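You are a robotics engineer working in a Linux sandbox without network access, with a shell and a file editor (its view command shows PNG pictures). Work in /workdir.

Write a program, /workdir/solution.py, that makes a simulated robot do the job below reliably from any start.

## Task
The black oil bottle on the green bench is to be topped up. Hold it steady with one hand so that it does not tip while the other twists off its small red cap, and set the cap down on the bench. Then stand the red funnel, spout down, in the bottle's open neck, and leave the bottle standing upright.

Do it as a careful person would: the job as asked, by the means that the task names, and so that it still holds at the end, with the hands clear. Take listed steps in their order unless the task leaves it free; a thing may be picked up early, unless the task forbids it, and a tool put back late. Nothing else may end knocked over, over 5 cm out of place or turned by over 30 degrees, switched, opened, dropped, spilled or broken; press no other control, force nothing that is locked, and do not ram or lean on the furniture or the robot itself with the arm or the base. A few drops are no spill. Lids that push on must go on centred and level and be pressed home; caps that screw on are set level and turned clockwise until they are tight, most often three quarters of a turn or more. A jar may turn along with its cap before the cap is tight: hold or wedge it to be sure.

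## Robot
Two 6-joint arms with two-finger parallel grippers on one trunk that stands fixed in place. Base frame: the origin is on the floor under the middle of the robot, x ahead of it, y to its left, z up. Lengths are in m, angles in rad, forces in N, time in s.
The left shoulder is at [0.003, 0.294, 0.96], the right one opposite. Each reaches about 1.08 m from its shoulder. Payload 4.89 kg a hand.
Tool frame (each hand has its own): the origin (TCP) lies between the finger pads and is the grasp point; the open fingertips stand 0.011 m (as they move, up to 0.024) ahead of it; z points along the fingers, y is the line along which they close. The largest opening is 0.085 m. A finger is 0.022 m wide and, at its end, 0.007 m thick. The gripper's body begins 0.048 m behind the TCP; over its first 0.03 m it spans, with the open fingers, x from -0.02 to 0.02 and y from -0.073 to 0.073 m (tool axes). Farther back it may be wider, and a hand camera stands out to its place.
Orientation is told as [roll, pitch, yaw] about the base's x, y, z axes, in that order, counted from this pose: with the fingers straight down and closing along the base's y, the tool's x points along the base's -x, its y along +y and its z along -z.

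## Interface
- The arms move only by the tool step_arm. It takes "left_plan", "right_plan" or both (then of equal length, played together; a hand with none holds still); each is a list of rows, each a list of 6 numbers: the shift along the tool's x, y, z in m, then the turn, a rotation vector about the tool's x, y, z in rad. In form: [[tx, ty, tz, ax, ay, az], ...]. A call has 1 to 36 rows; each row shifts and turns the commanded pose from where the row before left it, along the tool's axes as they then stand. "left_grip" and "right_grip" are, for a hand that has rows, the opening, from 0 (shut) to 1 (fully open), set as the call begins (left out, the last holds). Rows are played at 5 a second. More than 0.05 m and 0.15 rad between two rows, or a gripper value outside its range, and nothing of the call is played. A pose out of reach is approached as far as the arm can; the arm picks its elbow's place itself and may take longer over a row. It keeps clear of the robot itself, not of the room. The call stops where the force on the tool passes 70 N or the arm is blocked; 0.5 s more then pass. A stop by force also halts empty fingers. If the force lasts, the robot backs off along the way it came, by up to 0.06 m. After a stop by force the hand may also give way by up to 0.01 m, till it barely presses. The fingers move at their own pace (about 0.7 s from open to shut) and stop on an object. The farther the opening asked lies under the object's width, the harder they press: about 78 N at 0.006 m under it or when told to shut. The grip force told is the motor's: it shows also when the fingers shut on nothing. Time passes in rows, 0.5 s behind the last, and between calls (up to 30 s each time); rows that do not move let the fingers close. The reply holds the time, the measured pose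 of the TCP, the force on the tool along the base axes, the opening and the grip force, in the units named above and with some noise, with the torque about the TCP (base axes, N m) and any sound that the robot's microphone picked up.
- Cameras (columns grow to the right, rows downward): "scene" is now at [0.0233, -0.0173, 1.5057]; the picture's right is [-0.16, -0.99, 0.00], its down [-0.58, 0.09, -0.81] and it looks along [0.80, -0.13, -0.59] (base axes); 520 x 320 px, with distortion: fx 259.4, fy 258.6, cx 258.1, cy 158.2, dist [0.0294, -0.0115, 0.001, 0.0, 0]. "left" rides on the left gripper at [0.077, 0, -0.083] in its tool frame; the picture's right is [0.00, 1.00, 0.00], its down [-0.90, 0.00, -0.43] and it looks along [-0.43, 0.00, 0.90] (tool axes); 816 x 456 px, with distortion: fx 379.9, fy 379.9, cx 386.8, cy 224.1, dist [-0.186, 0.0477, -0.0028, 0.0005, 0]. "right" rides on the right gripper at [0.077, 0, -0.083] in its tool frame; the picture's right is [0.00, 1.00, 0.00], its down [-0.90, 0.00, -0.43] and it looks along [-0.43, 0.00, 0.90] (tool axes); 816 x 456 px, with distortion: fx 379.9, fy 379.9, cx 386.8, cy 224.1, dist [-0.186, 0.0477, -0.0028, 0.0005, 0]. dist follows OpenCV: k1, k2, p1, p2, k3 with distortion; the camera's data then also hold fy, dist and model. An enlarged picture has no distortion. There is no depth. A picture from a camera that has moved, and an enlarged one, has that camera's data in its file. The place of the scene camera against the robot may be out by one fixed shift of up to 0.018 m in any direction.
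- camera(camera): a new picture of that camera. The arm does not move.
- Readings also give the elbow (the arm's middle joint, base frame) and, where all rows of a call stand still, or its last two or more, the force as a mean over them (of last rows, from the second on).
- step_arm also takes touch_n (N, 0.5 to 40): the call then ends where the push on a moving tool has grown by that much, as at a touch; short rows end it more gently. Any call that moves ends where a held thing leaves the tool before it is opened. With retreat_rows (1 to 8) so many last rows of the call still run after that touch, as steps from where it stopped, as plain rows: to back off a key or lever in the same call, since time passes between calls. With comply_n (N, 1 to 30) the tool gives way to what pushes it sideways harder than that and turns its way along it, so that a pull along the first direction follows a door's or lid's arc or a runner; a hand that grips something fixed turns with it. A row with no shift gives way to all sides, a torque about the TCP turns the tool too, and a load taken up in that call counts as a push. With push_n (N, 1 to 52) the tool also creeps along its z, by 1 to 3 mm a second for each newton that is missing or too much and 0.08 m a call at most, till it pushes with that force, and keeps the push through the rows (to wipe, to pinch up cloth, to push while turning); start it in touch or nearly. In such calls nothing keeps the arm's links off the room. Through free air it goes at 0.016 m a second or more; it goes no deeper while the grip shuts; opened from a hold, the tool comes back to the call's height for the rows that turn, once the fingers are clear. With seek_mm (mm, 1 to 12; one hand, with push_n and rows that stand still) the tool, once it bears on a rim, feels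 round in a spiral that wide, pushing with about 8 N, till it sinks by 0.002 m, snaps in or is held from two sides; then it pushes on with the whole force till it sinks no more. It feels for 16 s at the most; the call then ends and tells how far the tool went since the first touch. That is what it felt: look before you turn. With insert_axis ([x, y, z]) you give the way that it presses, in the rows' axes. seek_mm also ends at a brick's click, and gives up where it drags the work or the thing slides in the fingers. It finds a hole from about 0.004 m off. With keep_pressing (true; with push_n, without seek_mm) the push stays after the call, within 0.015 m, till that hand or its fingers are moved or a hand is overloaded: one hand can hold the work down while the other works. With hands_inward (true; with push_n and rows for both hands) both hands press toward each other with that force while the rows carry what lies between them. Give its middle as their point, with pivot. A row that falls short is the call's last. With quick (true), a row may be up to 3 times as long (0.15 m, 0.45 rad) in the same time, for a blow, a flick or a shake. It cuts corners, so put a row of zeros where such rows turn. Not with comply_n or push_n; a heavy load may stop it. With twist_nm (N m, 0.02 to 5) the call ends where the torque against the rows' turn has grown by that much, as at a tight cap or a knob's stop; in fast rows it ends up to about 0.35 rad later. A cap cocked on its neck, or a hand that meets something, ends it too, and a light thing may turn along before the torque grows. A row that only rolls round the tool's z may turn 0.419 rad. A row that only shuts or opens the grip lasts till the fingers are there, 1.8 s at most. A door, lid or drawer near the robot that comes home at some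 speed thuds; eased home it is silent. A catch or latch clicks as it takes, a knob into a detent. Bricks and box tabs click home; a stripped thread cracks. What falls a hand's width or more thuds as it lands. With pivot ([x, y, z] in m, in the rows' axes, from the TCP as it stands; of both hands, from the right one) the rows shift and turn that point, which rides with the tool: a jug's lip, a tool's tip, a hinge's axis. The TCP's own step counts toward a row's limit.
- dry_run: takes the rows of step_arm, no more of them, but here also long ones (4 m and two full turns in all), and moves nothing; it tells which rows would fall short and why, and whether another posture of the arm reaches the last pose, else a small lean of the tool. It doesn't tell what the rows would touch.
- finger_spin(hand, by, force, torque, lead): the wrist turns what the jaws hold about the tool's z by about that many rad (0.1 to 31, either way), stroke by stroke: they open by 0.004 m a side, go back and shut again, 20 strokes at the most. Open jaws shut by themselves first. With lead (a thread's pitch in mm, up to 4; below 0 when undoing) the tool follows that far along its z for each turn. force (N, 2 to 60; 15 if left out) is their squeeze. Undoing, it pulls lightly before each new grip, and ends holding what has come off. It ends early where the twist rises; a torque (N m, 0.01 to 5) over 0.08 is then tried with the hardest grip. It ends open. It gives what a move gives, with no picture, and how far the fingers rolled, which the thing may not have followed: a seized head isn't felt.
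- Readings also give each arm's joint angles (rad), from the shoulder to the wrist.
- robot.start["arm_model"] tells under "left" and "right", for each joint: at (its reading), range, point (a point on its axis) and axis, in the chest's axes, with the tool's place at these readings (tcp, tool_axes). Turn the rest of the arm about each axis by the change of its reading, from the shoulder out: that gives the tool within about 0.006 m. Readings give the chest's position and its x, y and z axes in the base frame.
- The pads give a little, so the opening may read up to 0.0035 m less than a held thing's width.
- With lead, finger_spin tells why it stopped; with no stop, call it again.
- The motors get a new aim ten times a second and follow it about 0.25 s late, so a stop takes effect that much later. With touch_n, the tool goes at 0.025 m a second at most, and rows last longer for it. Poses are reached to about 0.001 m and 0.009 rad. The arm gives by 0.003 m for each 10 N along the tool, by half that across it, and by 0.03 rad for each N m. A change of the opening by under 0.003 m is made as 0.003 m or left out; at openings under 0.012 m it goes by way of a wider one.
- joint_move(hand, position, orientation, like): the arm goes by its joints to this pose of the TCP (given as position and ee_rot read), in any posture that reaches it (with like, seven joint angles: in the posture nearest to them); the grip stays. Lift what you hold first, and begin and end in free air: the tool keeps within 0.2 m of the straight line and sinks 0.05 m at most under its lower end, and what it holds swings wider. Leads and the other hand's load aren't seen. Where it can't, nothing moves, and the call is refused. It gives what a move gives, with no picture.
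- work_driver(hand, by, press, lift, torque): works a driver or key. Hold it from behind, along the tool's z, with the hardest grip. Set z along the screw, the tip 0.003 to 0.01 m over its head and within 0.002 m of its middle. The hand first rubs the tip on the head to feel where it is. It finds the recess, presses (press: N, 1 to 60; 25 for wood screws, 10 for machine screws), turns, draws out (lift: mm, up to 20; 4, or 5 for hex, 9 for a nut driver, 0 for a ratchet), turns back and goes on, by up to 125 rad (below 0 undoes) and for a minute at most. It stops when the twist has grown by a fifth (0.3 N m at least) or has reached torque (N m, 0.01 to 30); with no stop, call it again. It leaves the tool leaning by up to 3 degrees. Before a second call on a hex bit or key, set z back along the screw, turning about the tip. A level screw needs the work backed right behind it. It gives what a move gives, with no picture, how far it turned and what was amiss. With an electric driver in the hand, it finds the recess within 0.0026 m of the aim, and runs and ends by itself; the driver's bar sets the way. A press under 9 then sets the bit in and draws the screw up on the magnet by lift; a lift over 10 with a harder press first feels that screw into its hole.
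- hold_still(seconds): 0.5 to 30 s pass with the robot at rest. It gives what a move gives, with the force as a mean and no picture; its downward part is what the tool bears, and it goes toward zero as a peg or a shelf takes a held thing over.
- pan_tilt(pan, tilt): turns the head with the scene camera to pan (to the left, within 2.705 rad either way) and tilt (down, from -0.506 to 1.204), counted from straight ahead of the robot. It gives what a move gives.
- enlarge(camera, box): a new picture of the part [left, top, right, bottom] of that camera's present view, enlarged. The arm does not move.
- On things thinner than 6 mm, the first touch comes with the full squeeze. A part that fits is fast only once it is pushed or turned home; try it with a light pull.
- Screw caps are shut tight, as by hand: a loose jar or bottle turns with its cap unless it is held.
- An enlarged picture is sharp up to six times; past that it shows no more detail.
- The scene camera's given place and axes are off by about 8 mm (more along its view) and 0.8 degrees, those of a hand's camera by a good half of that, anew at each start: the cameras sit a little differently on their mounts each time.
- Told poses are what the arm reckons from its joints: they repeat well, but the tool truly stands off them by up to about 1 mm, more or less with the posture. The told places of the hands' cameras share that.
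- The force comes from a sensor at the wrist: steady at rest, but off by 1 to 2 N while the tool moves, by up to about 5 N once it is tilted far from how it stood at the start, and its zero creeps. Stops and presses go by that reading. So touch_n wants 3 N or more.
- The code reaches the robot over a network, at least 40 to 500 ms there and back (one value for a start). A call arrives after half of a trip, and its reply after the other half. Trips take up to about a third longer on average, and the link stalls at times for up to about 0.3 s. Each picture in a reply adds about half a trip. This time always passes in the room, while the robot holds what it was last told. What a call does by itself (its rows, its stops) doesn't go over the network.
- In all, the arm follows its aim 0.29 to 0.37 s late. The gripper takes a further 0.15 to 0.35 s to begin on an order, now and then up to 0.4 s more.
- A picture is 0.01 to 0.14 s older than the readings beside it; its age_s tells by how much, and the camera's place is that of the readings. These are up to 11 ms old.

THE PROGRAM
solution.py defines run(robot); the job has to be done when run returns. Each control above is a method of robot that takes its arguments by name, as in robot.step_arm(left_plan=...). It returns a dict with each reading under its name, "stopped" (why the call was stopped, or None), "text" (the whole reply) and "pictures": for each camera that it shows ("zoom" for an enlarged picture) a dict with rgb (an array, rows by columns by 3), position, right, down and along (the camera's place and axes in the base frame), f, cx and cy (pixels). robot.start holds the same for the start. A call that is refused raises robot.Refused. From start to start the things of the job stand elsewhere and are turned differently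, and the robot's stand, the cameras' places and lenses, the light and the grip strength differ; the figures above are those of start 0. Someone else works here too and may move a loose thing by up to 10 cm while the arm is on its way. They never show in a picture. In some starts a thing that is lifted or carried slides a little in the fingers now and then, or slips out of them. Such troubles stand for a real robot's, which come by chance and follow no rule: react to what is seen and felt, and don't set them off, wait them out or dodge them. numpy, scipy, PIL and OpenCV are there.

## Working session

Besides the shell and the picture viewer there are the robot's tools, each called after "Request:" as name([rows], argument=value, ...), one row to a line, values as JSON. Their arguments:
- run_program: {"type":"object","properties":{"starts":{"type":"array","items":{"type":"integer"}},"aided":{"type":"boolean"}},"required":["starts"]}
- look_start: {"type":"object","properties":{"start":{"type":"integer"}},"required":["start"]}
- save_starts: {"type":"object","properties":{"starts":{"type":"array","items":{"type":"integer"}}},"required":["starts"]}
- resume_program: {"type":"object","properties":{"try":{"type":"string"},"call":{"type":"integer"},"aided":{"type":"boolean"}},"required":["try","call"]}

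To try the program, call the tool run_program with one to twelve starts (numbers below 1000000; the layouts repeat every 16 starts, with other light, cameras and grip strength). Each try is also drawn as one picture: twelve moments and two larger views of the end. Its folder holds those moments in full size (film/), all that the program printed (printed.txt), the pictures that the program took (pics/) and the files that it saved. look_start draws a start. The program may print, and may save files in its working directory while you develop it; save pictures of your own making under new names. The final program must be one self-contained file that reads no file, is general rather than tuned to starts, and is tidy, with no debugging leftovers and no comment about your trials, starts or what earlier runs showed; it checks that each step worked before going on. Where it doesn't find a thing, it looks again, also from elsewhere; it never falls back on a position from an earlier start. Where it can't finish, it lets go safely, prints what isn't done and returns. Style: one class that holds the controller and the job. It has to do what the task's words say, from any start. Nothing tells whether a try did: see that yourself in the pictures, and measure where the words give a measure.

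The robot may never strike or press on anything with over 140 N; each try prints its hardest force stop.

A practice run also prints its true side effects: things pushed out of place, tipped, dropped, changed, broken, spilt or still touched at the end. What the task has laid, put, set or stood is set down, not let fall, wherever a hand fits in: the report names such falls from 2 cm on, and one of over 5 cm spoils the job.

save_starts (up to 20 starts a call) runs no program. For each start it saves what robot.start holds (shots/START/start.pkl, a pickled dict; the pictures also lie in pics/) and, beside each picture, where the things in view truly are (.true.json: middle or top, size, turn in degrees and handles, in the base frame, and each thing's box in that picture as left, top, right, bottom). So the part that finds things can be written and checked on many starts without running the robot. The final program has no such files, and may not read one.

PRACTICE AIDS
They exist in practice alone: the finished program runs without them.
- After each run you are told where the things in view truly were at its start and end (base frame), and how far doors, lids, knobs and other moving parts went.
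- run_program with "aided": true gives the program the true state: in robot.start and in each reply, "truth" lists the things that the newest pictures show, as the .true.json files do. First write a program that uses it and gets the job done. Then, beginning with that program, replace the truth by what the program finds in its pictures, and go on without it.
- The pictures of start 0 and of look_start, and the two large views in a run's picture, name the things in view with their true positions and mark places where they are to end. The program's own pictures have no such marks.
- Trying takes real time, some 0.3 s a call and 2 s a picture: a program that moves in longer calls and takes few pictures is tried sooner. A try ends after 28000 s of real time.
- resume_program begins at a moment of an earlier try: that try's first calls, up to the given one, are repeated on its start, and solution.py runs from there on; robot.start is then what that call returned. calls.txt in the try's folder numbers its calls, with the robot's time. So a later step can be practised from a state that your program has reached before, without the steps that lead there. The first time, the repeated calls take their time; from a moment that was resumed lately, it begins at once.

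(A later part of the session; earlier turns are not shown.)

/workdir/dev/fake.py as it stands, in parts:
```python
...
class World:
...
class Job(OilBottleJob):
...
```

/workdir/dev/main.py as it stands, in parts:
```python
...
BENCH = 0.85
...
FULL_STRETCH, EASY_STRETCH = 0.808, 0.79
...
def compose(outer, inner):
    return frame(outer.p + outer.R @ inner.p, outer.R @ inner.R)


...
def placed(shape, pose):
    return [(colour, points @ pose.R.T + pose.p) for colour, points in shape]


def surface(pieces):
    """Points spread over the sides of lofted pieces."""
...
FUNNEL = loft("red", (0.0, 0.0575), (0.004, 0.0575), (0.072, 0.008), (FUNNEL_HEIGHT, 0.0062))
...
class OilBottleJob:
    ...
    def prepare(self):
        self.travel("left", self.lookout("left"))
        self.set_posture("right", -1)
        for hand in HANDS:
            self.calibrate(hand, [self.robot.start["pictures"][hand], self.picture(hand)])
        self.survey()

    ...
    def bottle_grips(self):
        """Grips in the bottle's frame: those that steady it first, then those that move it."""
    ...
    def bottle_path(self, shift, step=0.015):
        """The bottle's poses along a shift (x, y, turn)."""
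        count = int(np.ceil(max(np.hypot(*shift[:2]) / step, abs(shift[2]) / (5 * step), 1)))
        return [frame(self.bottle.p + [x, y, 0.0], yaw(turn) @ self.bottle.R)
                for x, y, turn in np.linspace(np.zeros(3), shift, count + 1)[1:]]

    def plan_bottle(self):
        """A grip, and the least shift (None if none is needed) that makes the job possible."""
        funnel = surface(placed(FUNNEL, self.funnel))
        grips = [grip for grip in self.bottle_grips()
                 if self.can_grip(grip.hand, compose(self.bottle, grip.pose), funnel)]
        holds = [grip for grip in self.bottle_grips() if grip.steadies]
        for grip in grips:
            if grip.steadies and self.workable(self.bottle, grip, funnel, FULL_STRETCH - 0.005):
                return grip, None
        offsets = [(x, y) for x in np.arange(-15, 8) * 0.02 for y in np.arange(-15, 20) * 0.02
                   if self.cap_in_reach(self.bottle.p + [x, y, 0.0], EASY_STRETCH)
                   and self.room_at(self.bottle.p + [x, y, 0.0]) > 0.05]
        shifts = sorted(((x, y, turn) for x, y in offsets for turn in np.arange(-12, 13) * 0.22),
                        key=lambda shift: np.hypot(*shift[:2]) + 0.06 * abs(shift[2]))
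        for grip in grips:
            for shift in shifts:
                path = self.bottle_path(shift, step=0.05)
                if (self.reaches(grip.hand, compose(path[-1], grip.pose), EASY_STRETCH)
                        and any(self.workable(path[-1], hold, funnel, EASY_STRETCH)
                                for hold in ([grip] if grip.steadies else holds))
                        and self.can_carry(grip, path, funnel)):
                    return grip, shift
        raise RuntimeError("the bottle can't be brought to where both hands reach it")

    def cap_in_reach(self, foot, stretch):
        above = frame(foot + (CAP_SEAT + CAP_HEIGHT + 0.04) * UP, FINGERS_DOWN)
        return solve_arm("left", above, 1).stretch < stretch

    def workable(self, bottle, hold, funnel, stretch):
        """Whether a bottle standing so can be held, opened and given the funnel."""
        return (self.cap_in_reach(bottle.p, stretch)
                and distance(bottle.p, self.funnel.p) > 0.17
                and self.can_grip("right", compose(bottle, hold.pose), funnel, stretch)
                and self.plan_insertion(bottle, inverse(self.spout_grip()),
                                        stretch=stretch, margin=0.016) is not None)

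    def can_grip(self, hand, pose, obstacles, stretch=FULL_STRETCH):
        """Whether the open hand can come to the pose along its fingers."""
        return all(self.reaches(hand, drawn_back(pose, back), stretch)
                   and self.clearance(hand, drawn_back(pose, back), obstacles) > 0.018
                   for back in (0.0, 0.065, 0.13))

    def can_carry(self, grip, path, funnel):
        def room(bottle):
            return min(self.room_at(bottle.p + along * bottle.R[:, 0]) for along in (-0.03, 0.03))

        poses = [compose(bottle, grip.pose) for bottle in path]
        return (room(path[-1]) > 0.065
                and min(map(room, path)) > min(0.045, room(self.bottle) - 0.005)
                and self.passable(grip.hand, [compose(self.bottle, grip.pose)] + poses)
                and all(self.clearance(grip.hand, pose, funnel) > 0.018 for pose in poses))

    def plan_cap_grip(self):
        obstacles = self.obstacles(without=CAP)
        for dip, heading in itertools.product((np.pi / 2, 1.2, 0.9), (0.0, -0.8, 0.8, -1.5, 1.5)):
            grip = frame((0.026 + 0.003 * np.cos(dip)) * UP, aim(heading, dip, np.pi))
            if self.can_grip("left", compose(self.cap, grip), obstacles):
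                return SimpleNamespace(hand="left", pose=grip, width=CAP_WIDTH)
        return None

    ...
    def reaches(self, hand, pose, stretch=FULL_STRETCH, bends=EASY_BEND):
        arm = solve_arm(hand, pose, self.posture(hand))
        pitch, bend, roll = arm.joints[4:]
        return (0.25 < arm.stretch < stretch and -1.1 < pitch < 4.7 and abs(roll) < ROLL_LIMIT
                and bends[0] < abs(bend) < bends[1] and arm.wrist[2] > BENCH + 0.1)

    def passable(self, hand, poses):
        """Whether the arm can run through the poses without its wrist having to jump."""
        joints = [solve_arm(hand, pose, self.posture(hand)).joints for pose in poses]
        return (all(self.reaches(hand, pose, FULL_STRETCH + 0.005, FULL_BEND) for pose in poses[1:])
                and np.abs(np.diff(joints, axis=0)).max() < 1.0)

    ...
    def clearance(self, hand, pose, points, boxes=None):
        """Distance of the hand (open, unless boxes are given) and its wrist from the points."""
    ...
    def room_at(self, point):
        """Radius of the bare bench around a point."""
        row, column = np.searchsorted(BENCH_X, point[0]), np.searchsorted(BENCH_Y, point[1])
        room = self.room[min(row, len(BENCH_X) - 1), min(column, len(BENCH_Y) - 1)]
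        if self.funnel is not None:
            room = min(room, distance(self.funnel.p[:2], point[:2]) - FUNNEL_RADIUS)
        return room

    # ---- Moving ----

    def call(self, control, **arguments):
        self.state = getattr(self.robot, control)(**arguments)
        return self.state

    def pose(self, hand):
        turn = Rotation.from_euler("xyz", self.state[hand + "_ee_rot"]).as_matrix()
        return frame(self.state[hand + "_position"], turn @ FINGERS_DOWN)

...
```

```bash
cd /workdir; sed -n 800,1200p dev/main.py; cat dev/fake.py; cat dev/wrap.py
```

```text
        """Run through closely spaced poses; False if the hand stopped short of the last."""
        for first in range(0, len(poses), 35):
            part = poses[first:first + 35]
            part = between(self.pose(hand), part[0], 0.0495, 0.145) + part[1:]
            stopped = self.call("step_arm", **self.rows(hand, part), **options)["stopped"]
            miss = compose(inverse(part[-1]), self.pose(hand))
            if (stopped or np.linalg.norm(miss.p) > 0.012
                    or np.linalg.norm(rotation_vector(miss.R)) > 0.08):
                return False
        return True

    def clear_of_robot(self, hand, poses):
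        spaced = poses[::-(len(poses) // 36 + 1)][::-1]
        return "fall short" not in self.robot.dry_run(**self.rows(hand, spaced))["text"]

    def move(self, hand, goal, step=0.04, **options):
        return self.follow(hand, between(self.pose(hand), goal, step, 0.1), **options)

    def travel(self, hand, goal, step=0.045):
        """Go to a pose by the first of several ways that keeps clear of everything known."""
        start, load = self.pose(hand), self.load[hand]
        boxes = self.hand_boxes(hand)
        if load:
            points = surface(placed(load.shape, load.pose))
            boxes = np.concatenate([boxes, [[points.min(0), points.max(0)]]])
        obstacles = np.vstack([self.obstacles()] + [box_points(box, self.pose(OTHER[hand]), 4)
                                                    for box in self.hand_boxes(OTHER[hand])])
        needed = min(0.03, *(0.7 * self.clearance(hand, end, obstacles, boxes)
                             for end in (start, goal)))
        for via in self.detours(start, goal):
            stops = [start, *via, goal]
            path = [pose for a, b in zip(stops, stops[1:]) for pose in self.leg(hand, a, b, step)]
            if (self.passable(hand, [start] + path)
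                    and all(self.clearance(hand, pose, obstacles, boxes) >= needed for pose in path)
                    and self.clear_of_robot(hand, path)):
                return self.follow(hand, path)
        raise RuntimeError(f"the {hand} hand has no clear way")

    @staticmethod
    def detours(start, goal):
        """Lists of stops on the way: none, above the goal or the start, nearer to the robot."""
        yield []
        for nearer, rise in itertools.product((0.0, 0.1, 0.2), (0.0, 0.08, 0.16, 0.26)):
            height = max(start.p[2], goal.p[2]) + rise
            first, last = (frame([end.p[0] - nearer, end.p[1], height], end.R)
                           for end in (start, goal))
            yield from ([last], [first], [first, last])

    def roll(self, hand, pose):
        return solve_arm(hand, pose, self.posture(hand)).joints[6]

    def rolled(self, hand, pose, roll):
        """The pose turned about the fingers so that the last joint stands at roll."""
        sense = 1 if hand == "left" else -1
        return frame(pose.p, pose.R @ yaw(sense * (self.roll(hand, pose) - roll)))

    def leg(self, hand, start, end, step):
        """A straight way on which the last joint turns evenly, and so keeps within its range."""
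        swing = Rotation.align_vectors([end.R[:, 2]], [start.R[:, 2]])[0].as_matrix()
        count = max(distance(start.p, end.p) / step, np.linalg.norm(rotation_vector(swing)) / 0.1,
                    abs(self.roll(hand, end) - self.roll(hand, start)) / 0.11, 1)
        coarse = [frame(start.p + part * (end.p - start.p),
                        rotation(part * rotation_vector(swing)) @ start.R)
                  for part in np.linspace(0, 1, int(np.ceil(count)) + 1)]
        rolls = np.linspace(self.roll(hand, start), self.roll(hand, end), len(coarse))
        coarse = [self.rolled(hand, pose, roll) for pose, roll in zip(coarse, rolls)]
        return [pose for a, b in zip(coarse, coarse[1:]) for pose in between(a, b, 0.049, 0.135)]

    def set_posture(self, hand, posture):
        """Flip the wrist, in front of the robot, while the fingers point toward its middle."""
        if self.posture(hand) == posture:
            return
        side = 1 if hand == "left" else -1
        wrist = np.array([0.4, 0.42 * side, 1.36])
        inward = side * (np.arcsin(WRIST_OFFSET / (wrist[0] - ARM_BASE[0])) - np.pi / 2)
        sides = {}
        for sign in (1, -1):
            R = aim(inward, 0.5 * sign, side * np.pi / 2)
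            sides[sign] = frame(wrist + TOOL_LENGTH * R[:, 2], R)
        self.travel(hand, sides[-posture])
        goal = sides[posture]
        with warnings.catch_warnings():
            warnings.simplefilter("ignore")
            angles = Rotation.from_matrix(goal.R @ FINGERS_DOWN).as_euler("xyz")
        self.call("joint_move", hand=hand, position=goal.p.tolist(), orientation=angles.tolist(),
                  like=np.array(solve_arm(hand, goal, posture).joints).tolist())
        if self.posture(hand) != posture:
            raise RuntimeError(f"the {hand} wrist did not flip")
        self.travel(hand, self.lookout(hand))

    # ---- Seeing ----

    def picture(self, hand):
        return self.robot.camera(camera=hand)["pictures"][hand]

    @staticmethod
    def undistorted(picture):
        """The picture as a pinhole camera would see it, with room for its corners."""
        size, margin = np.array(picture["rgb"].shape[1::-1]), np.array([90, 40])
        centre = np.array([picture["cx"], picture["cy"]])
        lens, pinhole = (np.array([[picture["f"], 0, c[0]], [0, fy, c[1]], [0, 0, 1]]) for fy, c in (
            (picture.get("fy", picture["f"]), centre), (picture["f"], centre + margin)))
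        source = cv2.initUndistortRectifyMap(lens, np.array(picture.get("dist", [0.0] * 5), float),
                                             None, pinhole, (size + 2 * margin).tolist(),
                                             cv2.CV_32FC2)[0]
        return SimpleNamespace(
            rgb=sample(cv2.GaussianBlur(picture["rgb"].astype(np.float32), (0, 0), 0.7), source),
            seen=((source >= 0) & (source <= size - 1)).all(axis=2).astype(np.uint8),
            origin=np.array(picture["position"]), focal=picture["f"], centre=centre + margin,
            axes=np.array([picture["right"], picture["down"], picture["along"]]))

    def calibrate(self, hand, pictures):
        """Find how far a hand camera sits off its told place, from the edges of the open pads."""
        views = [self.undistorted(picture) for picture in pictures]
        view, pose = views[-1], self.pose(hand)
        shade = np.mean([np.log(each.rgb.mean(axis=2) + 25) for each in views], axis=0)
        pad = PAD_EDGES + [[0, self.gap(hand) / 2, 0]] * np.array([[1], [1], [0]])
        start, end, side = (np.concatenate([pad, pad * [1, -1, 1]]) @ pose.R.T).swapaxes(0, 1)
        edges = np.linspace(start, end, 14, axis=1) + pose.p
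        pixels = project(view, edges)
        across = (pixels[:, -1:] - pixels[:, :1])[..., ::-1] * [-1, 1]
        across *= np.sign(np.sum(across * (project(view, edges + side[:, None]) - pixels), axis=2,
                                 keepdims=True)[:, :1]) / np.linalg.norm(across, axis=2)[..., None]

        def sharpness(offset, image, width):
            at = project(view, edges - pose.R @ offset)
            rise = sample(image, at + width * across) - sample(image, at - width * across)
            return np.tanh(rise / 0.35).mean()

        blurred = cv2.GaussianBlur(shade, (0, 0), 2.4)
        grid = itertools.product(np.arange(-9, 10) * 0.0015, np.arange(-12, 13) * 0.001,
                                 np.arange(-11, 12) * 0.0015)
        rough = max(grid, key=lambda offset: sharpness(offset, blurred, 2.5))
        offset = climb(lambda offset: sharpness(offset, shade, 1.3), rough, [0.0007] * 3)
        if sharpness(offset, shade, 1.3) > 0.35:
            self.mount[hand] = offset

    def look(self, *hands):
        return [self.view(hand) for hand in hands]

    def view(self, hand):
        """A new picture, sorted into colours, with the robot's own hands blanked out."""
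        view = self.undistorted(self.picture(hand))
        view.origin += self.pose(hand).R @ self.mount[hand]
        r, g, b = cv2.split(view.rgb)
        bench = (g > r + 25) & (g > b + 8) & (view.seen > 0)
        level = np.median(g[bench]) if bench.mean() > 0.02 else 145.0
        green = ramp(g - r, 0.08 * level, 0.2 * level) * ramp(g - b, -0.03 * level, 0.04 * level)
        red = ramp((r - g) / (r + g + 20), 0.03, 0.2) * ramp(r - g, 0.08 * level, 0.16 * level)
        black = ramp(view.rgb.max(axis=2), 0.62 * level, 0.35 * level) * (1 - green) * (1 - red)
        red *= ramp((g - b) / np.maximum(r - b, 1), 0.35, 0.26)
        glare = (g > 1.1 * level) & (g > r) & (g > b)
        view.colours = {"red": red, "black": black, "bench": np.maximum(green, glare)}
        view.evidence = {"red": ((1.3 * red - 0.3 - 0.7 * green) * view.seen).astype(np.float32),
                         "black": ((black - green - 0.3 * red) * view.seen).astype(np.float32)}
        for box in finger_boxes(self.gap(hand)):
            blank(view, box_points(box, self.pose(hand)))
        for box in self.hand_boxes(OTHER[hand]):
            blank(view, box_points(box, self.pose(OTHER[hand])))
        return view

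    def search(self, find, name):
        """Look over the bench, if need be from several places, until find has a result."""
        for offset in ((0, 0, 0), (0.05, 0.17, -0.05), (0.07, -0.07, -0.06), (-0.05, 0.1, 0.05)):
            for hand in reversed(HANDS):
                if distance(self.lookout(hand, offset).p, self.pose(hand).p) > 0.02:
                    self.travel(hand, self.lookout(hand, offset))
            found = find(self.look(*HANDS))
            if found:
                return found
        raise RuntimeError(f"the {name} is not to be seen")

    def survey(self):
        """Find the bottle, the funnel and the bare bench."""
        def find(views):
            funnel = self.find_bottle(views) and self.find_funnel(views)
            if funnel:
                self.funnel = funnel
                self.map_bench(views)
            return funnel

        self.search(find, "upright bottle or the funnel")

    def find_bottle(self, views):
        probes = [("black", 0.02), ("black", 0.13), ("black", 0.16), ("black", 0.18),
                  (self.bottle_shape[-1][0], 0.205)]
        return self.fit_bottle(views, [[(x, y, heading) for heading in np.arange(4) * np.pi / 4]
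                                       for x, y in likely_places(views, probes, 3)])

    def track_bottle(self, views):
        heading = np.arctan2(self.bottle.R[1, 0], self.bottle.R[0, 0])
        return self.fit_bottle(views, [[(*self.bottle.p[:2], heading)]])

    def fit_bottle(self, views, guesses):
        """Update the bottle's pose from the best of the guesses; None if none of them fits."""
        bottle = clearest([fit(views, self.bottle_shape, standing, starts, [0.008, 0.008, 0.2])
                           for starts in guesses], 0.35)
        if bottle:
            self.bottle = bottle
            if self.measured_foot is not None and distance(bottle.p, self.measured_foot) < 0.012:
                bottle.p = 0.7 * self.measured_foot + 0.3 * bottle.p
        return bottle

    def centre_on_cap(self):
        """Measure the bottle's place from a close look at its cap; False if there is none."""
        cap = fit(self.look("left"), CAP, lambda x, y: raised(standing(x, y), CAP_SEAT),
                  [self.bottle.p[:2]], [0.005, 0.005])
        if cap.contrast < 0.25:
            return False
        self.bottle.p = self.measured_foot = cap.p - CAP_SEAT * UP
        return True

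    def find_cap(self, views):
        for view, (_, piece) in itertools.product(views, placed(FUNNEL, self.funnel)):
            blank(view, piece)
        fits = [fit(views, CAP, standing, [place], [0.008, 0.008])
                for place in likely_places(views, [("red", 0.015)], 25) if self.room_at(place) > 0]
        return max((cap for cap in fits if cap.contrast > 0.5), default=None,
                   key=lambda cap: cap.contrast - 0.5 * distance(cap.p, self.bottle.p))

    def track_cap(self):
        """Update the place of the cap on the bench; None if it is no longer about there."""
        cap = clearest([fit(self.look("left"), CAP, standing, [self.cap.p[:2]], [0.006] * 2)], 0.4)
        self.cap = cap or self.cap
        return cap

    def find_funnel(self, views):
        """The funnel's pose: sitting in the neck, standing on its rim or lying on its side."""
        for view, (_, piece) in itertools.product(views, placed(BODY, self.bottle)):
            blank(view, piece)
        if self.bottle_shape is OPEN_BOTTLE:
            funnel = fit(views, FUNNEL, lambda *play: seated(self.bottle, *play), [np.zeros(3)],
                         [0.005, 0.08, 0.08])
            if (funnel.cover > 0.8 and funnel.R[2, 2] < -0.92
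                    and abs(funnel.p[2] - seated(self.bottle).p[2]) < 0.02):
                return funnel
        probes = [("red", height) for height in (0.02, 0.04, 0.06)]
        fits = [fit(views, FUNNEL, standing, [place], [0.015, 0.015])
                for place in likely_places(views, probes, 10)]
        for near in sorted(fits, key=lambda pose: pose.contrast)[-2:]:
            starts = [(*near.p[:2], heading) for heading in np.arange(6) * np.pi / 3]
            fits.append(fit(views, FUNNEL, lying, starts, [0.015, 0.015, 0.3]))
        return clearest(fits, 0.68)

    def track_funnel(self):
        """Update the pose of the funnel on the bench; None if it is no longer about there."""
        near = self.funnel

        def pose_of(x, y, turn=0.0):
            return frame(near.p + [x, y, 0.0], yaw(turn) @ near.R)

        steps = [0.006, 0.006] if near.R[2, 2] > 0.5 else [0.006, 0.006, 0.1]
        funnel = clearest([fit(self.look("right"), FUNNEL, pose_of, [np.zeros(len(steps))], steps)],
                          0.55)
        self.funnel = funnel or near
        return funnel

    def track_insertion(self, backdrop):
        """Update the bottle's pose and how the funnel sits between the pads."""
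        if not self.laden("right"):
            return False
        view, tool, load = self.view("left"), self.pose("right"), self.load["right"]
        view.seen[backdrop] = view.evidence["red"][backdrop] = 0

        def pose_of(x, z, turn):
            return compose(tool, compose(frame([x, 0.0, z], rotation([0.0, turn, 0.0])), load.pose))

        funnel = fit([view], FUNNEL, pose_of, [(0, 0, 0), (0, -0.02, 0)], [0.006, 0.006, 0.12])
        load.pose = compose(inverse(tool), funnel)
        before = self.bottle
        if not self.track_bottle([view]) or distance(self.bottle.p, before.p) > 0.012:
            return funnel.contrast > 0.6 and self.find_bottle([view]) is not None
        return funnel.contrast > 0.6

    def map_bench(self, views):
        """For each point of the bench, the distance to its edge or to the nearest other thing."""
        for view in views:
            blank(view, np.vstack([section(0.0, FUNNEL_RADIUS), section(FUNNEL_HEIGHT, 0.01)])
                  @ self.funnel.R.T + self.funnel.p)
        x, y = np.meshgrid(BENCH_X, BENCH_Y, indexing="ij")
        points = np.dstack([x, y, np.full_like(x, BENCH)])
        seen = np.array([sample(view.seen, project(view, points)) > 0 for view in views])
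        green = np.array([sample(view.colours["bench"].astype(np.float32),
                                 project(view, points)) > 0.5 for view in views])
        under = [np.hypot(x - thing.p[0], y - thing.p[1]) < radius
                 for thing, radius in ((self.bottle, 0.08), (self.funnel, 0.11))]
        bare = (seen & green).any(axis=0) | (np.any(under, axis=0) & ~seen.any(axis=0))
        bare = cv2.medianBlur(bare.astype(np.uint8), 5)
        bare[[0, -1]] = bare[:, [0, -1]] = 0
        self.room = cv2.distanceTransform(bare, cv2.DIST_L2, 5) * (BENCH_X[1] - BENCH_X[0])


def run(robot):
    OilBottleJob(robot).run()
# kinematic fuzzing of the planners: perfect perception, scripted moves and drops
import sys,time,collections,io,contextlib,traceback; sys.path.insert(0,'dev')
from main import *
np.set_printoptions(precision=3,suppress=True,linewidth=170)
class World:
    class Refused(Exception): pass
    def __init__(s,seed,events):
        s.r=r=np.random.default_rng(seed); s.E=r.choice([.65,.7,.75]); s.events=events
        s.bottle=standing(s.E+r.uniform(.06,.2),r.uniform(0,.37),r.uniform(-3.14,3.14))
        while True:
            s.funnel=standing(s.E+r.uniform(.08,.215),r.uniform(-.3,-.04))
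            if distance(s.funnel.p,s.bottle.p)>.19: break
        s.cap=None; s.P={'left':frame([.364,.136,1.264],FINGERS_DOWN),'right':frame([.369,-.123,1.322],FINGERS_DOWN)}
        s.post={'left':1,'right':1}; s.g={'left':OPEN,'right':OPEN}; s.held={'left':None,'right':None}; s.t=0; s.near=1; s.log=[]
        s.mover=r.choice(['bottle','funnel','open']) if 'move' in events else None; s.drop='drop' in events; s.capdrop='cap' in events
        s.start=s.reply(); s.start['pictures']={'left':None,'right':None}
    def reply(s,stopped=None):
        d={'stopped':stopped,'text':'','t':s.t}
        for h in HANDS:
            with warnings.catch_warnings():
                warnings.simplefilter('ignore'); d[h+'_ee_rot']=Rotation.from_matrix(s.P[h].R@FINGERS_DOWN).as_euler('xyz')
            d[h+'_position']=s.P[h].p.copy(); d[h+'_finger_gap']=s.g[h]; d[h+'_grasp_force']=60 if s.held[h] else 0; d[h+'_joint angles']=solve_arm(h,s.P[h],s.post[h]).joints
        return d
    def free(s,p,others):
        return s.E+.06<p[0]<s.E+.22 and all(o is None or distance(p[:2],o.p[:2])>d for o,d in others)
    def shove(s,name):
        th=getattr(s,name); other=s.funnel if name=='bottle' else s.bottle
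        for _ in range(50):
            a=s.r.uniform(0,6.28); p=th.p+s.r.uniform(.04,.1)*np.array([np.cos(a),np.sin(a),0])
            if s.free(p,[(other,.16),(s.cap,.09)]): setattr(s,name,frame(p,th.R)); s.log.append(f'{name} moved to {p[:2]}'); return
    def step_arm(s,**k):
        h='left' if 'left_plan' in k else 'right'; rows=np.array(k[h+'_plan']); assert 1<=len(rows)<=36,len(rows)
        assert np.linalg.norm(rows[:,:3],axis=1).max()<=.05 and np.linalg.norm(rows[:,3:],axis=1).max()<=.15,(np.linalg.norm(rows[:,:3],axis=1).max(),np.linalg.norm(rows[:,3:],axis=1).max())
        s.t+=len(rows)*.2+1
        if h+'_grip' in k: s.grip(h,k[h+'_grip']*OPEN)
        for row in rows:
            P=compose(s.P[h],frame(row[:3],rotation(row[3:]))); a=solve_arm(h,P,s.post[h]); q=a.joints
            if a.stretch>.816 or not -1.152<q[4]<4.765 or abs(q[6])>3.054 or abs(q[5])>2.65 or abs(q[6]-solve_arm(h,s.P[h],s.post[h]).joints[6])>2:
                s.log.append(f'short {h} {P.p} {np.array(q)} {a.stretch:.3f}'); return s.reply()
            if s.held[h]:
                name,rel=s.held[h]; new=compose(P,rel)
                if name!='oncap':
                    low=min(p[:,2].min() for _,p in placed({'bottle':BODY,'cap':CAP,'funnel':FUNNEL}[name],new))
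                    if 'touch_n' in k and low<BENCH+(.0009 if name=='bottle' else 0) and row[:3]@s.P[h].R[2]<0: return s.reply('touch')
                    setattr(s,name,new)
                if name=='funnel' and s.drop and P.p[2]>.97 and s.r.random()<.04 or name=='cap' and s.capdrop and s.r.random()<.1:
                    s.held[h]=None; s.g[h]=0; s.drop=s.capdrop=False
                    for _ in range(500):
                        p=P.p+[*s.r.normal(0,.07,2),0]
                        if s.free(p,[(s.bottle,.16 if name=='funnel' else .07),(s.cap if name=='funnel' else s.funnel,.1)]): break
                    setattr(s,name,lying(p[0],p[1],s.r.uniform(0,6.28)) if name=='funnel' else standing(*p[:2])); s.log.append(f'{name} dropped at {p[:2]} {getattr(s,name).R[:,2]}'); return s.reply('left the tool')
            s.P[h]=P
            if s.mover in('bottle','funnel') and distance(P.p,getattr(s,s.mover).p+.1*UP)<.2: s.shove(s.mover); s.mover=None
            if s.mover=='open' and s.held['right'] and s.held['right'][0]=='funnel' and distance(P.p,s.bottle.p+.22*UP)<.2: s.shove('bottle'); s.mover=None
        return s.reply()
    def grip(s,h,g):
        P=s.P[h]; opts=[('funnel',.018,distance(P.p,drawn_back(s.funnel,-SPOUT_GRIP).p)<.02),('bottle',.055,distance(P.p,s.bottle.p+.11*UP)<.05),
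            ('bottle',.039,s.cap is None and distance(P.p,s.bottle.p+.217*UP)<.012 and P.R[2,2]>-.9),('cap',.039,s.cap is not None and distance(P.p,s.cap.p+.022*UP)<.02)]
        if s.held[h] and g>s.g[h]:
            name=s.held[h][0]; s.held[h]=None
            if name=='funnel' and s.funnel.R[2,2]<-.9:
                off=distance(drawn_back(s.funnel,-.125).p[:2],s.bottle.p[:2]); assert off<.009,off; s.funnel=seated(s.bottle)
        elif not s.held[h]:
            for name,w,near in opts:
                if near and g<w<=s.g[h]: s.held[h]=(name,compose(inverse(P),getattr(s,name))); s.g[h]=w; return
        if not s.held[h]: s.g[h]=g
    def finger_spin(s,hand,**k):
        s.P[hand]=raised(s.P[hand],.008); s.cap=raised(standing(*s.bottle.p[:2]),CAP_SEAT+.008); s.held[hand]=('cap',compose(inverse(s.P[hand]),s.cap)); s.g[hand]=.039; s.t+=25
        P=s.P[hand]; q=solve_arm(hand,P,1).joints[6]; s.P[hand]=frame(P.p,P.R@yaw(q-s.r.uniform(-2.9,2.9))); s.held[hand]=('cap',compose(inverse(s.P[hand]),s.cap))
        return s.reply('off')
    def joint_move(s,hand,position,orientation,like):
        s.P[hand]=frame(position,Rotation.from_euler('xyz',orientation).as_matrix()@FINGERS_DOWN); s.post[hand]=1 if like[5]>0 else -1; return s.reply()
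    def dry_run(s,**k): return {'text':''}
def cp(p): return frame(p.p.copy(),p.R.copy())
class Job(OilBottleJob):
    def picture(s,h): return None
    def calibrate(s,*a): pass
    def view(s,h): return SimpleNamespace(colours={'red':np.zeros((9,9))})
    def fit_bottle(s,*a): s.bottle=cp(s.robot.bottle); return s.bottle
    def find_bottle(s,v): return s.fit_bottle()
    def find_funnel(s,v): return cp(s.robot.funnel)
    def find_cap(s,v): return cp(s.robot.cap)
    def track_cap(s): s.cap=cp(s.robot.cap); return s.cap
    def track_funnel(s): s.funnel=cp(s.robot.funnel); return s.funnel
    def centre_on_cap(s): s.measured_foot=s.bottle.p; return s.robot.cap is None
    def track_insertion(s,b):
        if not s.laden('right'): return False
        s.load['right'].pose=s.robot.held['right'][1]; s.fit_bottle(); return True
    def map_bench(s,v):
        x,y=np.meshgrid(BENCH_X,BENCH_Y,indexing='ij'); E=s.robot.E; bare=(x>E)&(x<E+.26)&(y>-.55)&(y<.72)
        if s.robot.cap is not None: bare&=np.hypot(x-s.robot.cap.p[0],y-s.robot.cap.p[1])>.025
        s.room=cv2.distanceTransform(bare.astype(np.uint8),cv2.DIST_L2,5)*.005
def one(seed,events):
    w=World(seed,events); d=f'E {w.E} b {w.bottle.p[:2]} {np.degrees(np.arctan2(w.bottle.R[1,0],w.bottle.R[0,0])):.0f} f {w.funnel.p[:2]}'
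    out=io.StringIO(); J=Job(w)
    with contextlib.redirect_stdout(out):
        try: J.run()
        except Exception: print('CRASH',traceback.format_exc()[-600:])
    return out.getvalue().strip(),d,w,J
if __name__=='__main__':
    a,b=int(sys.argv[1]),int(sys.argv[2]); ev=sys.argv[3:]; C=collections.Counter(); T=[]
    for seed in range(a,b):
        o,d,w,J=one(seed,ev); C[o[:110]]+=1; T.append(w.t)
        if not o.startswith('Done') or any('short' in l for l in w.log): print(seed,d,'|',o[-150:],'|',w.log[-3:],'b',w.bottle.p[:2],flush=True)
    print(C,np.percentile(T,[50,90,100]))


# ---------------- practice wrapper (not part of the final program) ----------------
import pickle, time, traceback
np.set_printoptions(precision=3, suppress=True, linewidth=170)
def run(robot):
    J = OilBottleJob(robot); T = {}; log = open('log.txt', 'w'); depth = [0]; n = [0]; kept = []
    def say(*a): print(f"{n[0]:3d} {J.state['t']:6.1f}", ' ' * depth[0], *a, file=log, flush=True)
    def note(rep):
        for t in rep.get('truth') or []: T[t['name']] = t
    note(robot.start); call = J.call
    def logged_call(control, **k):
        rep = call(control, **k); n[0] += 1; note(rep)
        h = k.get('hand') or ('left' if 'left_plan' in k else 'right')
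        if 'out of reach' in rep['text']: say('!', rep['text'][rep['text'].index('out of reach'):][:160].replace(chr(10), ' '))
        if rep['stopped'] or h + '_grip' in k or control != 'step_arm' or 'touch_n' in k:
            say('.', control, h, f"grip {k[h + '_grip'] * 85:.0f}" if h + '_grip' in k else '', np.array(rep[h + '_position']), 'gap', rep[h + '_finger_gap'], rep[h + '_grasp_force'], 'F', rep[h + '_ft_force'], (rep['stopped'] or '').split(';')[0][:90], tr())
        return rep
    J.call = logged_call
    def picture(h):
        rep = robot.camera(camera=h); n[0] += 1; note(rep)
        kept.append(dict(call=n[0], hand=h, state={a: b for a, b in J.state.items() if a not in ('text', 'pictures', 'truth')}, picture=rep['pictures'][h], truth=dict(T)))
        return rep['pictures'][h]
    J.picture = picture
    cor = J.clear_of_robot
    def clear_of_robot(h, p):
        r = cor(h, p); n[0] += 1
        if not r: say('dry run refuses', h)
        return r
    J.clear_of_robot = clear_of_robot
    def tr():
        return ' '.join(f"{k[:3]}{T[k]['centre']}t{T[k]['tilt']}".replace(' ', '') for k in ('way oil bottle', 'lid', 'funnel') if k in T)
    def err(name, pose):
        if pose is None: return 'None'
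        out = f"{pose.p} c={getattr(pose, 'contrast', 0):.2f}/{getattr(pose, 'cover', 0):.2f}"
        if name in T:
            t = T[name]
            if name == 'way oil bottle':
                out += f" err {np.round((pose.p[:2] - t['centre'][:2]) * 1e3, 1)} yaw {(np.degrees(np.arctan2(pose.R[1, 0], pose.R[0, 0])) - t['yaw'] + 90) % 180 - 90:.1f}"
            else:
                e = pose.R.T @ (np.array(t['centre']) - pose.p) - [0, 0, .0625]
                out += f" err radial {np.hypot(*e[:2]) * 1e3 - 10:.1f} axial {e[2] * 1e3:.1f} tilt {np.degrees(np.arccos(np.clip(pose.R[2, 2], -1, 1))):.0f}/{t['tilt']}"
        return out
    def short(x):
        if isinstance(x, SimpleNamespace) and hasattr(x, 'p'): return f"{x.p} hd {np.degrees(np.arctan2(x.R[1, 2], x.R[0, 2])):.0f} dip {np.degrees(np.arcsin(np.clip(-x.R[2, 2], -1, 1))):.0f}"
        if isinstance(x, SimpleNamespace) and hasattr(x, 'hand'): return f"{x.hand} {short(x.pose)}"
        if isinstance(x, tuple): return '(' + ', '.join(map(short, x)) + ')'
        if isinstance(x, float): return f"{x:.3f}"
        return str(x)[:60] if not isinstance(x, (list, np.ndarray)) and not callable(x) else '..'
    def trace(name, show=None, enter=False):
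        f = getattr(J, name, None)
        if f is None: return
        def g(*a, **k):
            if enter: say(name, *map(short, a))
            depth[0] += 1; t = time.process_time()
            try: r = f(*a, **k)
            except Exception as e:
                say(name, 'RAISED', repr(e), *map(short, a)); raise
            finally: depth[0] -= 1
            s = show(r, a) if show else short(r) if r is not None else ''
            if s: say(name, '->', s)
            return r
        setattr(J, name, g)
    for m in 'prepare hold_bottle twist_cap_off set_cap_down seat_funnel survey carry_bottle turn_over watch_neck insert_funnel put_down let_go close_in set_posture'.split(): trace(m, enter=True)
    for m in 'plan_bottle plan_funnel_grip plan_put_down plan_cap_grip spout_is_in_neck grasp'.split(): trace(m)
    trace('travel', lambda r, a: f"{r} {a[0]} {short(a[1])} q {np.array(J.state[a[0] + '_joint angles']).round(2)}")
    trace('follow', lambda r, a: '' if r else f"SHORT {a[0]} by {(J.pose(a[0]).p - a[1][-1].p) * 1e3} rot {np.linalg.norm(rotation_vector(J.pose(a[0]).R.T @ a[1][-1].R)):.2f}")
    trace('calibrate', lambda r, a: f"{a[0]} {J.mount[a[0]] * 1e3}")
    for m in ('find_bottle', 'track_bottle'): trace(m, lambda r, a: err('way oil bottle', r))
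    for m in ('find_funnel', 'track_funnel'): trace(m, lambda r, a: err('funnel', r))
    for m in ('find_cap', 'track_cap'): trace(m, lambda r, a: f"{r and r.p} {r and round(r.contrast, 2)} {tr()}")
    trace('centre_on_cap', lambda r, a: f"{J.bottle.p} {tr()}")
    trace('track_insertion', lambda r, a: f"{r} " + (f"tip {(J.load['right'].pose.p + .125 * J.load['right'].pose.R[:, 2]) * 1e3} " + err('funnel', compose(J.pose('right'), J.load['right'].pose)) if J.load['right'] else ''))
    try: J.run()
    except Exception: say(traceback.format_exc()); raise
    finally:
        say('END', tr()); pickle.dump(dict(kept=kept, mount=J.mount), open('views.pkl', 'wb'))
```

```bash
cd /workdir; time python3 dev/fake.py 0 40 2>&1 | cut -c1-420
```

```text
4 E 0.75 b [0.882 0.361] -151 f [ 0.912 -0.202] | Done: the cap is on the bench and the funnel stands in the upright bottle. | ['short left [0.855 0.336 1.028] [-0.261  1.222  0.     0.     0.631  0.888 -2.387] 0.817'] b [0.822 0.241]
5 E 0.75 b [0.923 0.191] -77 f [ 0.837 -0.2  ] | Not done: hold the bottle, twist the cap off, set the cap down, stand the funnel in the neck (the left hand has no clear way). | ['short left [0.853 0.276 1.005] [-0.182  1.251  0.     0.     0.65   0.897 -2.403] 0.820', 'short left [0.853 0.276 1.005] [-0.182  1.251  0.     0.     0.65   0.897 -2.403] 0.820'] b [0.823 0.211]
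7 E 0.75 b [0.936 0.287] -99 f [ 0.871 -0.073] | t done: hold the bottle, twist the cap off, set the cap down, stand the funnel in the neck (the bottle can't be brought to where both hands reach it). | [] b [0.936 0.287]
8 E 0.75 b [0.948 0.118] 104 f [ 0.947 -0.198] | Done: the cap is on the bench and the funnel stands in the upright bottle. | ['short left [0.864 0.317 1.042] [-0.196  1.182  0.     0.     0.753  1.038 -2.304] 0.826'] b [0.828 0.238]
10 E 0.75 b [0.839 0.307] -126 f [ 0.899 -0.265] | t done: hold the bottle, twist the cap off, set the cap down, stand the funnel in the neck (the bottle can't be brought to where both hands reach it). | [] b [0.839 0.307]
16 E 0.7 b [0.82  0.035] -55 f [ 0.864 -0.294] | Done: the cap is on the bench and the funnel stands in the upright bottle. | ['short left [0.833 0.196 1.041] [-0.086  1.208  0.     0.     0.639  0.871 -2.353] 0.820'] b [0.78  0.095]
18 E 0.75 b [0.91  0.104] -150 f [ 0.961 -0.153] | t done: hold the bottle, twist the cap off, set the cap down, stand the funnel in the neck (the bottle can't be brought to where both hands reach it). | [] b [0.91  0.104]
20 E 0.75 b [0.875 0.045] 8 f [ 0.885 -0.281] | t done: hold the bottle, twist the cap off, set the cap down, stand the funnel in the neck (the bottle can't be brought to where both hands reach it). | [] b [0.875 0.045]
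22 E 0.75 b [0.838 0.033] 55 f [ 0.912 -0.287] | t done: hold the bottle, twist the cap off, set the cap down, stand the funnel in the neck (the bottle can't be brought to where both hands reach it). | [] b [0.838 0.033]
27 E 0.65 b [0.754 0.045] -63 f [ 0.731 -0.248] | Done: the cap is on the bench and the funnel stands in the upright bottle. | ['short left [0.805 0.114 1.017] [ 0.027  1.237  0.     0.     0.64   0.893 -2.397] 0.822'] b [0.754 0.045]
29 E 0.75 b [0.881 0.192] -84 f [ 0.847 -0.295] | Done: the cap is on the bench and the funnel stands in the upright bottle. | ['short left [0.859 0.32  1.04 ] [-0.241  1.211  0.     0.     0.63   0.879 -2.37 ] 0.824'] b [0.821 0.212]
32 E 0.75 b [0.89 0.14] -64 f [ 0.961 -0.125] | Not done: hold the bottle, twist the cap off, set the cap down, stand the funnel in the neck (the left hand has no clear way). | ['short left [0.861 0.309 1.026] [-0.186  1.199  0.     0.     0.774  1.035 -2.296] 0.817', 'short left [0.861 0.309 1.026] [-0.186  1.199  0.     0.     0.774  1.035 -2.296] 0.817'] b [0.83 0.24]
33 E 0.75 b [0.89  0.336] -88 f [ 0.909 -0.207] | Done: the cap is on the bench and the funnel stands in the upright bottle. | ['short left [0.864 0.316 1.041] [-0.194  1.184  0.     0.     0.759  1.035 -2.296] 0.825'] b [0.83  0.236]
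39 E 0.75 b [0.886 0.05 ] -70 f [ 0.85 -0.24] | Done: the cap is on the bench and the funnel stands in the upright bottle. | ['short left [0.86  0.319 1.041] [-0.245  1.169  0.     0.083  0.696  0.861 -2.331] 0.816'] b [0.826 0.21 ]
Counter({'Done: the cap is on the bench and the funnel stands in the upright bottle.': 33, "Not done: hold the bottle, twist the cap off, set the cap down, stand the funnel in the neck (the bottle can't": 5, 'Not done: hold the bottle, twist the cap off, set the cap down, stand the funnel in the neck (the left hand ha': 2}) [154.7  163.06 167.6 ]
real	1m23.468s
user	1m23.461s
sys	0m0.103s
```

```bash
cd /workdir; cat > dev/f1.py <<'EOF'
import sys; sys.path.insert(0,'dev')
from fake import *
for seed in map(int,sys.argv[1:]):
    w=World(seed,[]); J=Job(w); J.prepare()
    funnel = surface(placed(FUNNEL, J.funnel))
    grips=[g for g in J.bottle_grips() if J.can_grip(g.hand,compose(J.bottle,g.pose),funnel)]
    print(seed,w.E,w.bottle.p,np.degrees(np.arctan2(w.bottle.R[1,0],w.bottle.R[0,0])).round(),w.funnel.p)
    for g in grips:
        P=compose(J.bottle,g.pose); print('  ',g.hand,g.width,'hd',np.degrees(np.arctan2(P.R[1,2],P.R[0,2])).round(),'dip',np.arcsin(-P.R[2,2]).round(2))
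    offs=[(x, y) for x in np.arange(-15, 8) * 0.02 for y in np.arange(-15, 20) * 0.02 if J.cap_in_reach(J.bottle.p + [x, y, 0.0], EASY_STRETCH) and J.room_at(J.bottle.p + [x, y, 0.0]) > 0.05]
    print('  spots',np.array(offs)+J.bottle.p[:2] if offs else None)
for y in np.arange(-.1,.7,.05):
    print(round(y,2),[round(max([x for x in np.arange(.6,1,.002) if J.cap_in_reach(np.array([x,y,BENCH]),s)],default=0),3) for s in (.79,.803,.812)])
EOF
python3 dev/f1.py 7 10 18 20 22 | tr '\n' '~' | sed 's/\]~ \[/] [/g' | tr '~' '\n' | cut -c1-400
```

```text
7 0.75 [0.936 0.287 0.85 ] -99.0 [ 0.871 -0.073  0.85 ]
   left 0.039 hd -69.0 dip 0.5
   left 0.039 hd -39.0 dip 0.5
   left 0.039 hd -9.0 dip 0.5
   left 0.039 hd 21.0 dip 0.5
  spots [[0.796 0.127] [0.796 0.147] [0.796 0.167] [0.796 0.187] [0.796 0.207] [0.796 0.227] [0.796 0.247] [0.796 0.267] [0.796 0.287] [0.796 0.307] [0.796 0.327] [0.796 0.347] [0.796 0.367] [0.796 0.387] [0.796 0.407] [0.796 0.427] [0.796 0.447] [0.796 0.467] [0.796 0.487] [0.796 0.507] [0.796 0.527] [0.796 0.547] [0.796 0.567] [0.796 0.587] [0.796 0.607] [0.796 0.627] [0.796 0.647] [0.816 0.187]
10 0.75 [0.839 0.307 0.85 ] -126.0 [ 0.899 -0.265  0.85 ]
   right 0.056 hd 54.0 dip -0.0
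   left 0.056 hd 54.0 dip 0.9
   left 0.039 hd -66.0 dip 0.5
   left 0.039 hd -36.0 dip 0.5
   left 0.039 hd -6.0 dip 0.5
   left 0.039 hd 24.0 dip 0.5
  spots [[0.799 0.147] [0.799 0.167] [0.799 0.187] [0.799 0.207] [0.799 0.227] [0.799 0.247] [0.799 0.267] [0.799 0.287] [0.799 0.307] [0.799 0.327] [0.799 0.347] [0.799 0.367] [0.799 0.387] [0.799 0.407] [0.799 0.427] [0.799 0.447] [0.799 0.467] [0.799 0.487] [0.799 0.507] [0.799 0.527] [0.799 0.547] [0.799 0.567] [0.799 0.587] [0.799 0.607] [0.799 0.627] [0.799 0.647] [0.819 0.207] [0.819 0.227]
18 0.75 [0.91  0.104 0.85 ] -150.0 [ 0.961 -0.153  0.85 ]
   right 0.056 hd 30.0 dip -0.0
   left 0.056 hd 30.0 dip 0.9
   right 0.056 hd 30.0 dip 0.3
   left 0.039 hd -60.0 dip 0.5
   left 0.039 hd -30.0 dip 0.5
   left 0.039 hd -0.0 dip 0.5
  spots [[0.81  0.164] [0.81  0.184] [0.81  0.204] [0.81  0.224] [0.81  0.244] [0.81  0.264] [0.81  0.284] [0.81  0.304] [0.81  0.324] [0.81  0.344] [0.81  0.364] [0.81  0.384] [0.81  0.404] [0.81  0.424] [0.81  0.444] [0.81  0.464] [0.81  0.484] [0.83  0.244] [0.83  0.264] [0.83  0.284] [0.83  0.304] [0.83  0.324] [0.83  0.344] [0.83  0.364] [0.83  0.384] [0.83  0.404] [0.83  0.424] [0.83  0.444]
20 0.75 [0.875 0.045 0.85 ] 8.0 [ 0.885 -0.281  0.85 ]
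   right 0.056 hd 8.0 dip -0.0
   left 0.056 hd 8.0 dip 0.7
   left 0.056 hd 8.0 dip 0.5
   left 0.056 hd 8.0 dip 0.9
   right 0.056 hd 8.0 dip 0.3
   right 0.056 hd 8.0 dip 0.55
   left 0.039 hd 8.0 dip 0.5
   left 0.039 hd -82.0 dip 0.5
   left 0.039 hd -52.0 dip 0.5
   left 0.039 hd -22.0 dip 0.5
  spots [[0.815 0.185] [0.815 0.205] [0.815 0.225] [0.815 0.245] [0.815 0.265] [0.815 0.285] [0.815 0.305] [0.815 0.325] [0.815 0.345] [0.815 0.365] [0.815 0.385] [0.815 0.405] [0.815 0.425] [0.835 0.245] [0.835 0.265] [0.835 0.285] [0.835 0.305] [0.835 0.325] [0.835 0.345] [0.835 0.365] [0.835 0.385] [0.835 0.405] [0.835 0.425]]
22 0.75 [0.838 0.033 0.85 ] 55.0 [ 0.912 -0.287  0.85 ]
   right 0.056 hd 55.0 dip -0.0
   right 0.056 hd 55.0 dip 0.3
   right 0.056 hd 55.0 dip 0.55
   left 0.039 hd -95.0 dip 0.5
   left 0.039 hd -65.0 dip 0.5
   left 0.039 hd -35.0 dip 0.5
   left 0.039 hd -5.0 dip 0.5
  spots [[0.798 0.133] [0.798 0.153] [0.798 0.173] [0.798 0.193] [0.798 0.213] [0.798 0.233] [0.798 0.253] [0.798 0.273] [0.798 0.293] [0.798 0.313] [0.798 0.333] [0.798 0.353] [0.798 0.373] [0.798 0.393] [0.798 0.413] [0.818 0.193] [0.818 0.213] [0.818 0.233] [0.818 0.253] [0.818 0.273] [0.818 0.293] [0.818 0.313] [0.818 0.333] [0.818 0.353] [0.818 0.373] [0.818 0.393] [0.818 0.413] [0.838 0.273]
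-0.1 [np.float64(0.66), np.float64(0.678), np.float64(0.692)]
-0.05 [np.float64(0.7), np.float64(0.718), np.float64(0.73)]
0.0 [np.float64(0.732), np.float64(0.75), np.float64(0.762)]
0.05 [np.float64(0.762), np.float64(0.778), np.float64(0.79)]
0.1 [np.float64(0.786), np.float64(0.802), np.float64(0.812)]
0.15 [np.float64(0.806), np.float64(0.822), np.float64(0.832)]
0.2 [np.float64(0.822), np.float64(0.838), np.float64(0.848)]
0.25 [np.float64(0.834), np.float64(0.85), np.float64(0.86)]
0.3 [np.float64(0.844), np.float64(0.858), np.float64(0.87)]
0.35 [np.float64(0.85), np.float64(0.864), np.float64(0.876)]
0.4 [np.float64(0.852), np.float64(0.868), np.float64(0.878)]
0.45 [np.float64(0.852), np.float64(0.868), np.float64(0.878)]
0.5 [np.float64(0.85), np.float64(0.864), np.float64(0.874)]
0.55 [np.float64(0.842), np.float64(0.858), np.float64(0.868)]
0.6 [np.float64(0.832), np.float64(0.848), np.float64(0.858)]
0.65 [np.float64(0.82), np.float64(0.834), np.float64(0.846)]
```

```bash
cd /workdir; cp dev/main.py dev/main_v2.py; python3 - <<'EOF'
s=open('dev/main.py').read()
a=s.index("    def plan_bottle(self):"); b=s.index("    def cap_in_reach(self")
new='''    def plan_bottle(self):
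        """A grip, and the least shift (None if none is needed) that makes the job possible."""
        funnel = surface(placed(FUNNEL, self.funnel))
        grips = [grip for grip in self.bottle_grips()
                 if self.can_grip(grip.hand, compose(self.bottle, grip.pose), funnel)]
        holds = [grip for grip in self.bottle_grips() if grip.steadies]
        for grip in grips:
            if grip.steadies and self.workable(self.bottle, grip, funnel, FULL_STRETCH - 0.005):
                return grip, None
        for stretch, room in ((EASY_STRETCH, 0.065), (FULL_STRETCH - 0.009, 0.05)):
            for grip, shift in itertools.product(grips, self.bottle_shifts(stretch, room)):
                path = self.bottle_path(shift, step=0.05)
                end = compose(path[-1], grip.pose)
                if (self.room_around(path[-1]) > room and self.reaches(grip.hand, end, stretch)
                        and any(self.workable(path[-1], hold, funnel, stretch)
                                for hold in ([grip] if grip.steadies else holds))
                        and self.can_grip(grip.hand, end, funnel)
                        and self.can_carry(grip, path, funnel)):
                    return grip, shift
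        raise RuntimeError("the bottle can't be brought to where both hands reach it")

    def bottle_shifts(self, stretch, room):
        """Shifts to bare places where the left hand reaches the cap, the smallest first."""
        offsets = [(x, y) for x in np.arange(-30, 15) * 0.01 for y in np.arange(-15, 20) * 0.02
                   if self.room_at(self.bottle.p + [x, y, 0.0]) > room
                   and self.cap_in_reach(self.bottle.p + [x, y, 0.0], stretch)]
        return sorted(((x, y, turn) for x, y in offsets for turn in np.arange(-12, 13) * 0.22),
                      key=lambda shift: np.hypot(*shift[:2]) + 0.06 * abs(shift[2]))

'''
s=s[:a]+new+s[b:]
a=s.index("    def can_carry(self"); b=s.index("    def plan_cap_grip(self")
new='''    def can_carry(self, grip, path, funnel):
        poses = [compose(bottle, grip.pose) for bottle in path]
        return (min(map(self.room_around, path)) > min(0.045, self.room_around(self.bottle) - 0.005)
                and self.passable(grip.hand, [compose(self.bottle, grip.pose)] + poses)
                and all(self.clearance(grip.hand, pose, funnel) > 0.018 for pose in poses))

'''
s=s[:a]+new+s[b:]
s=s.replace('''    # ---- Moving ----
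''','''    def room_around(self, bottle):
        return min(self.room_at(bottle.p + along * bottle.R[:, 0]) for along in (-0.03, 0.03))

    # ---- Moving ----
''')
open('dev/main.py','w').write(s)
EOF
(timeout 560 python3 dev/fake.py 0 60 > /tmp/fa.txt 2>&1 &) ; timeout 560 python3 dev/fake.py 60 120 > /tmp/fb.txt 2>&1; sleep 15; cat /tmp/fa.txt /tmp/fb.txt | cut -c1-420
```

```text
Counter({'Done: the cap is on the bench and the funnel stands in the upright bottle.': 60}) [155.8  164.02 177.8 ]
Counter({'Done: the cap is on the bench and the funnel stands in the upright bottle.': 60}) [155.8 163.4 166.8]
```

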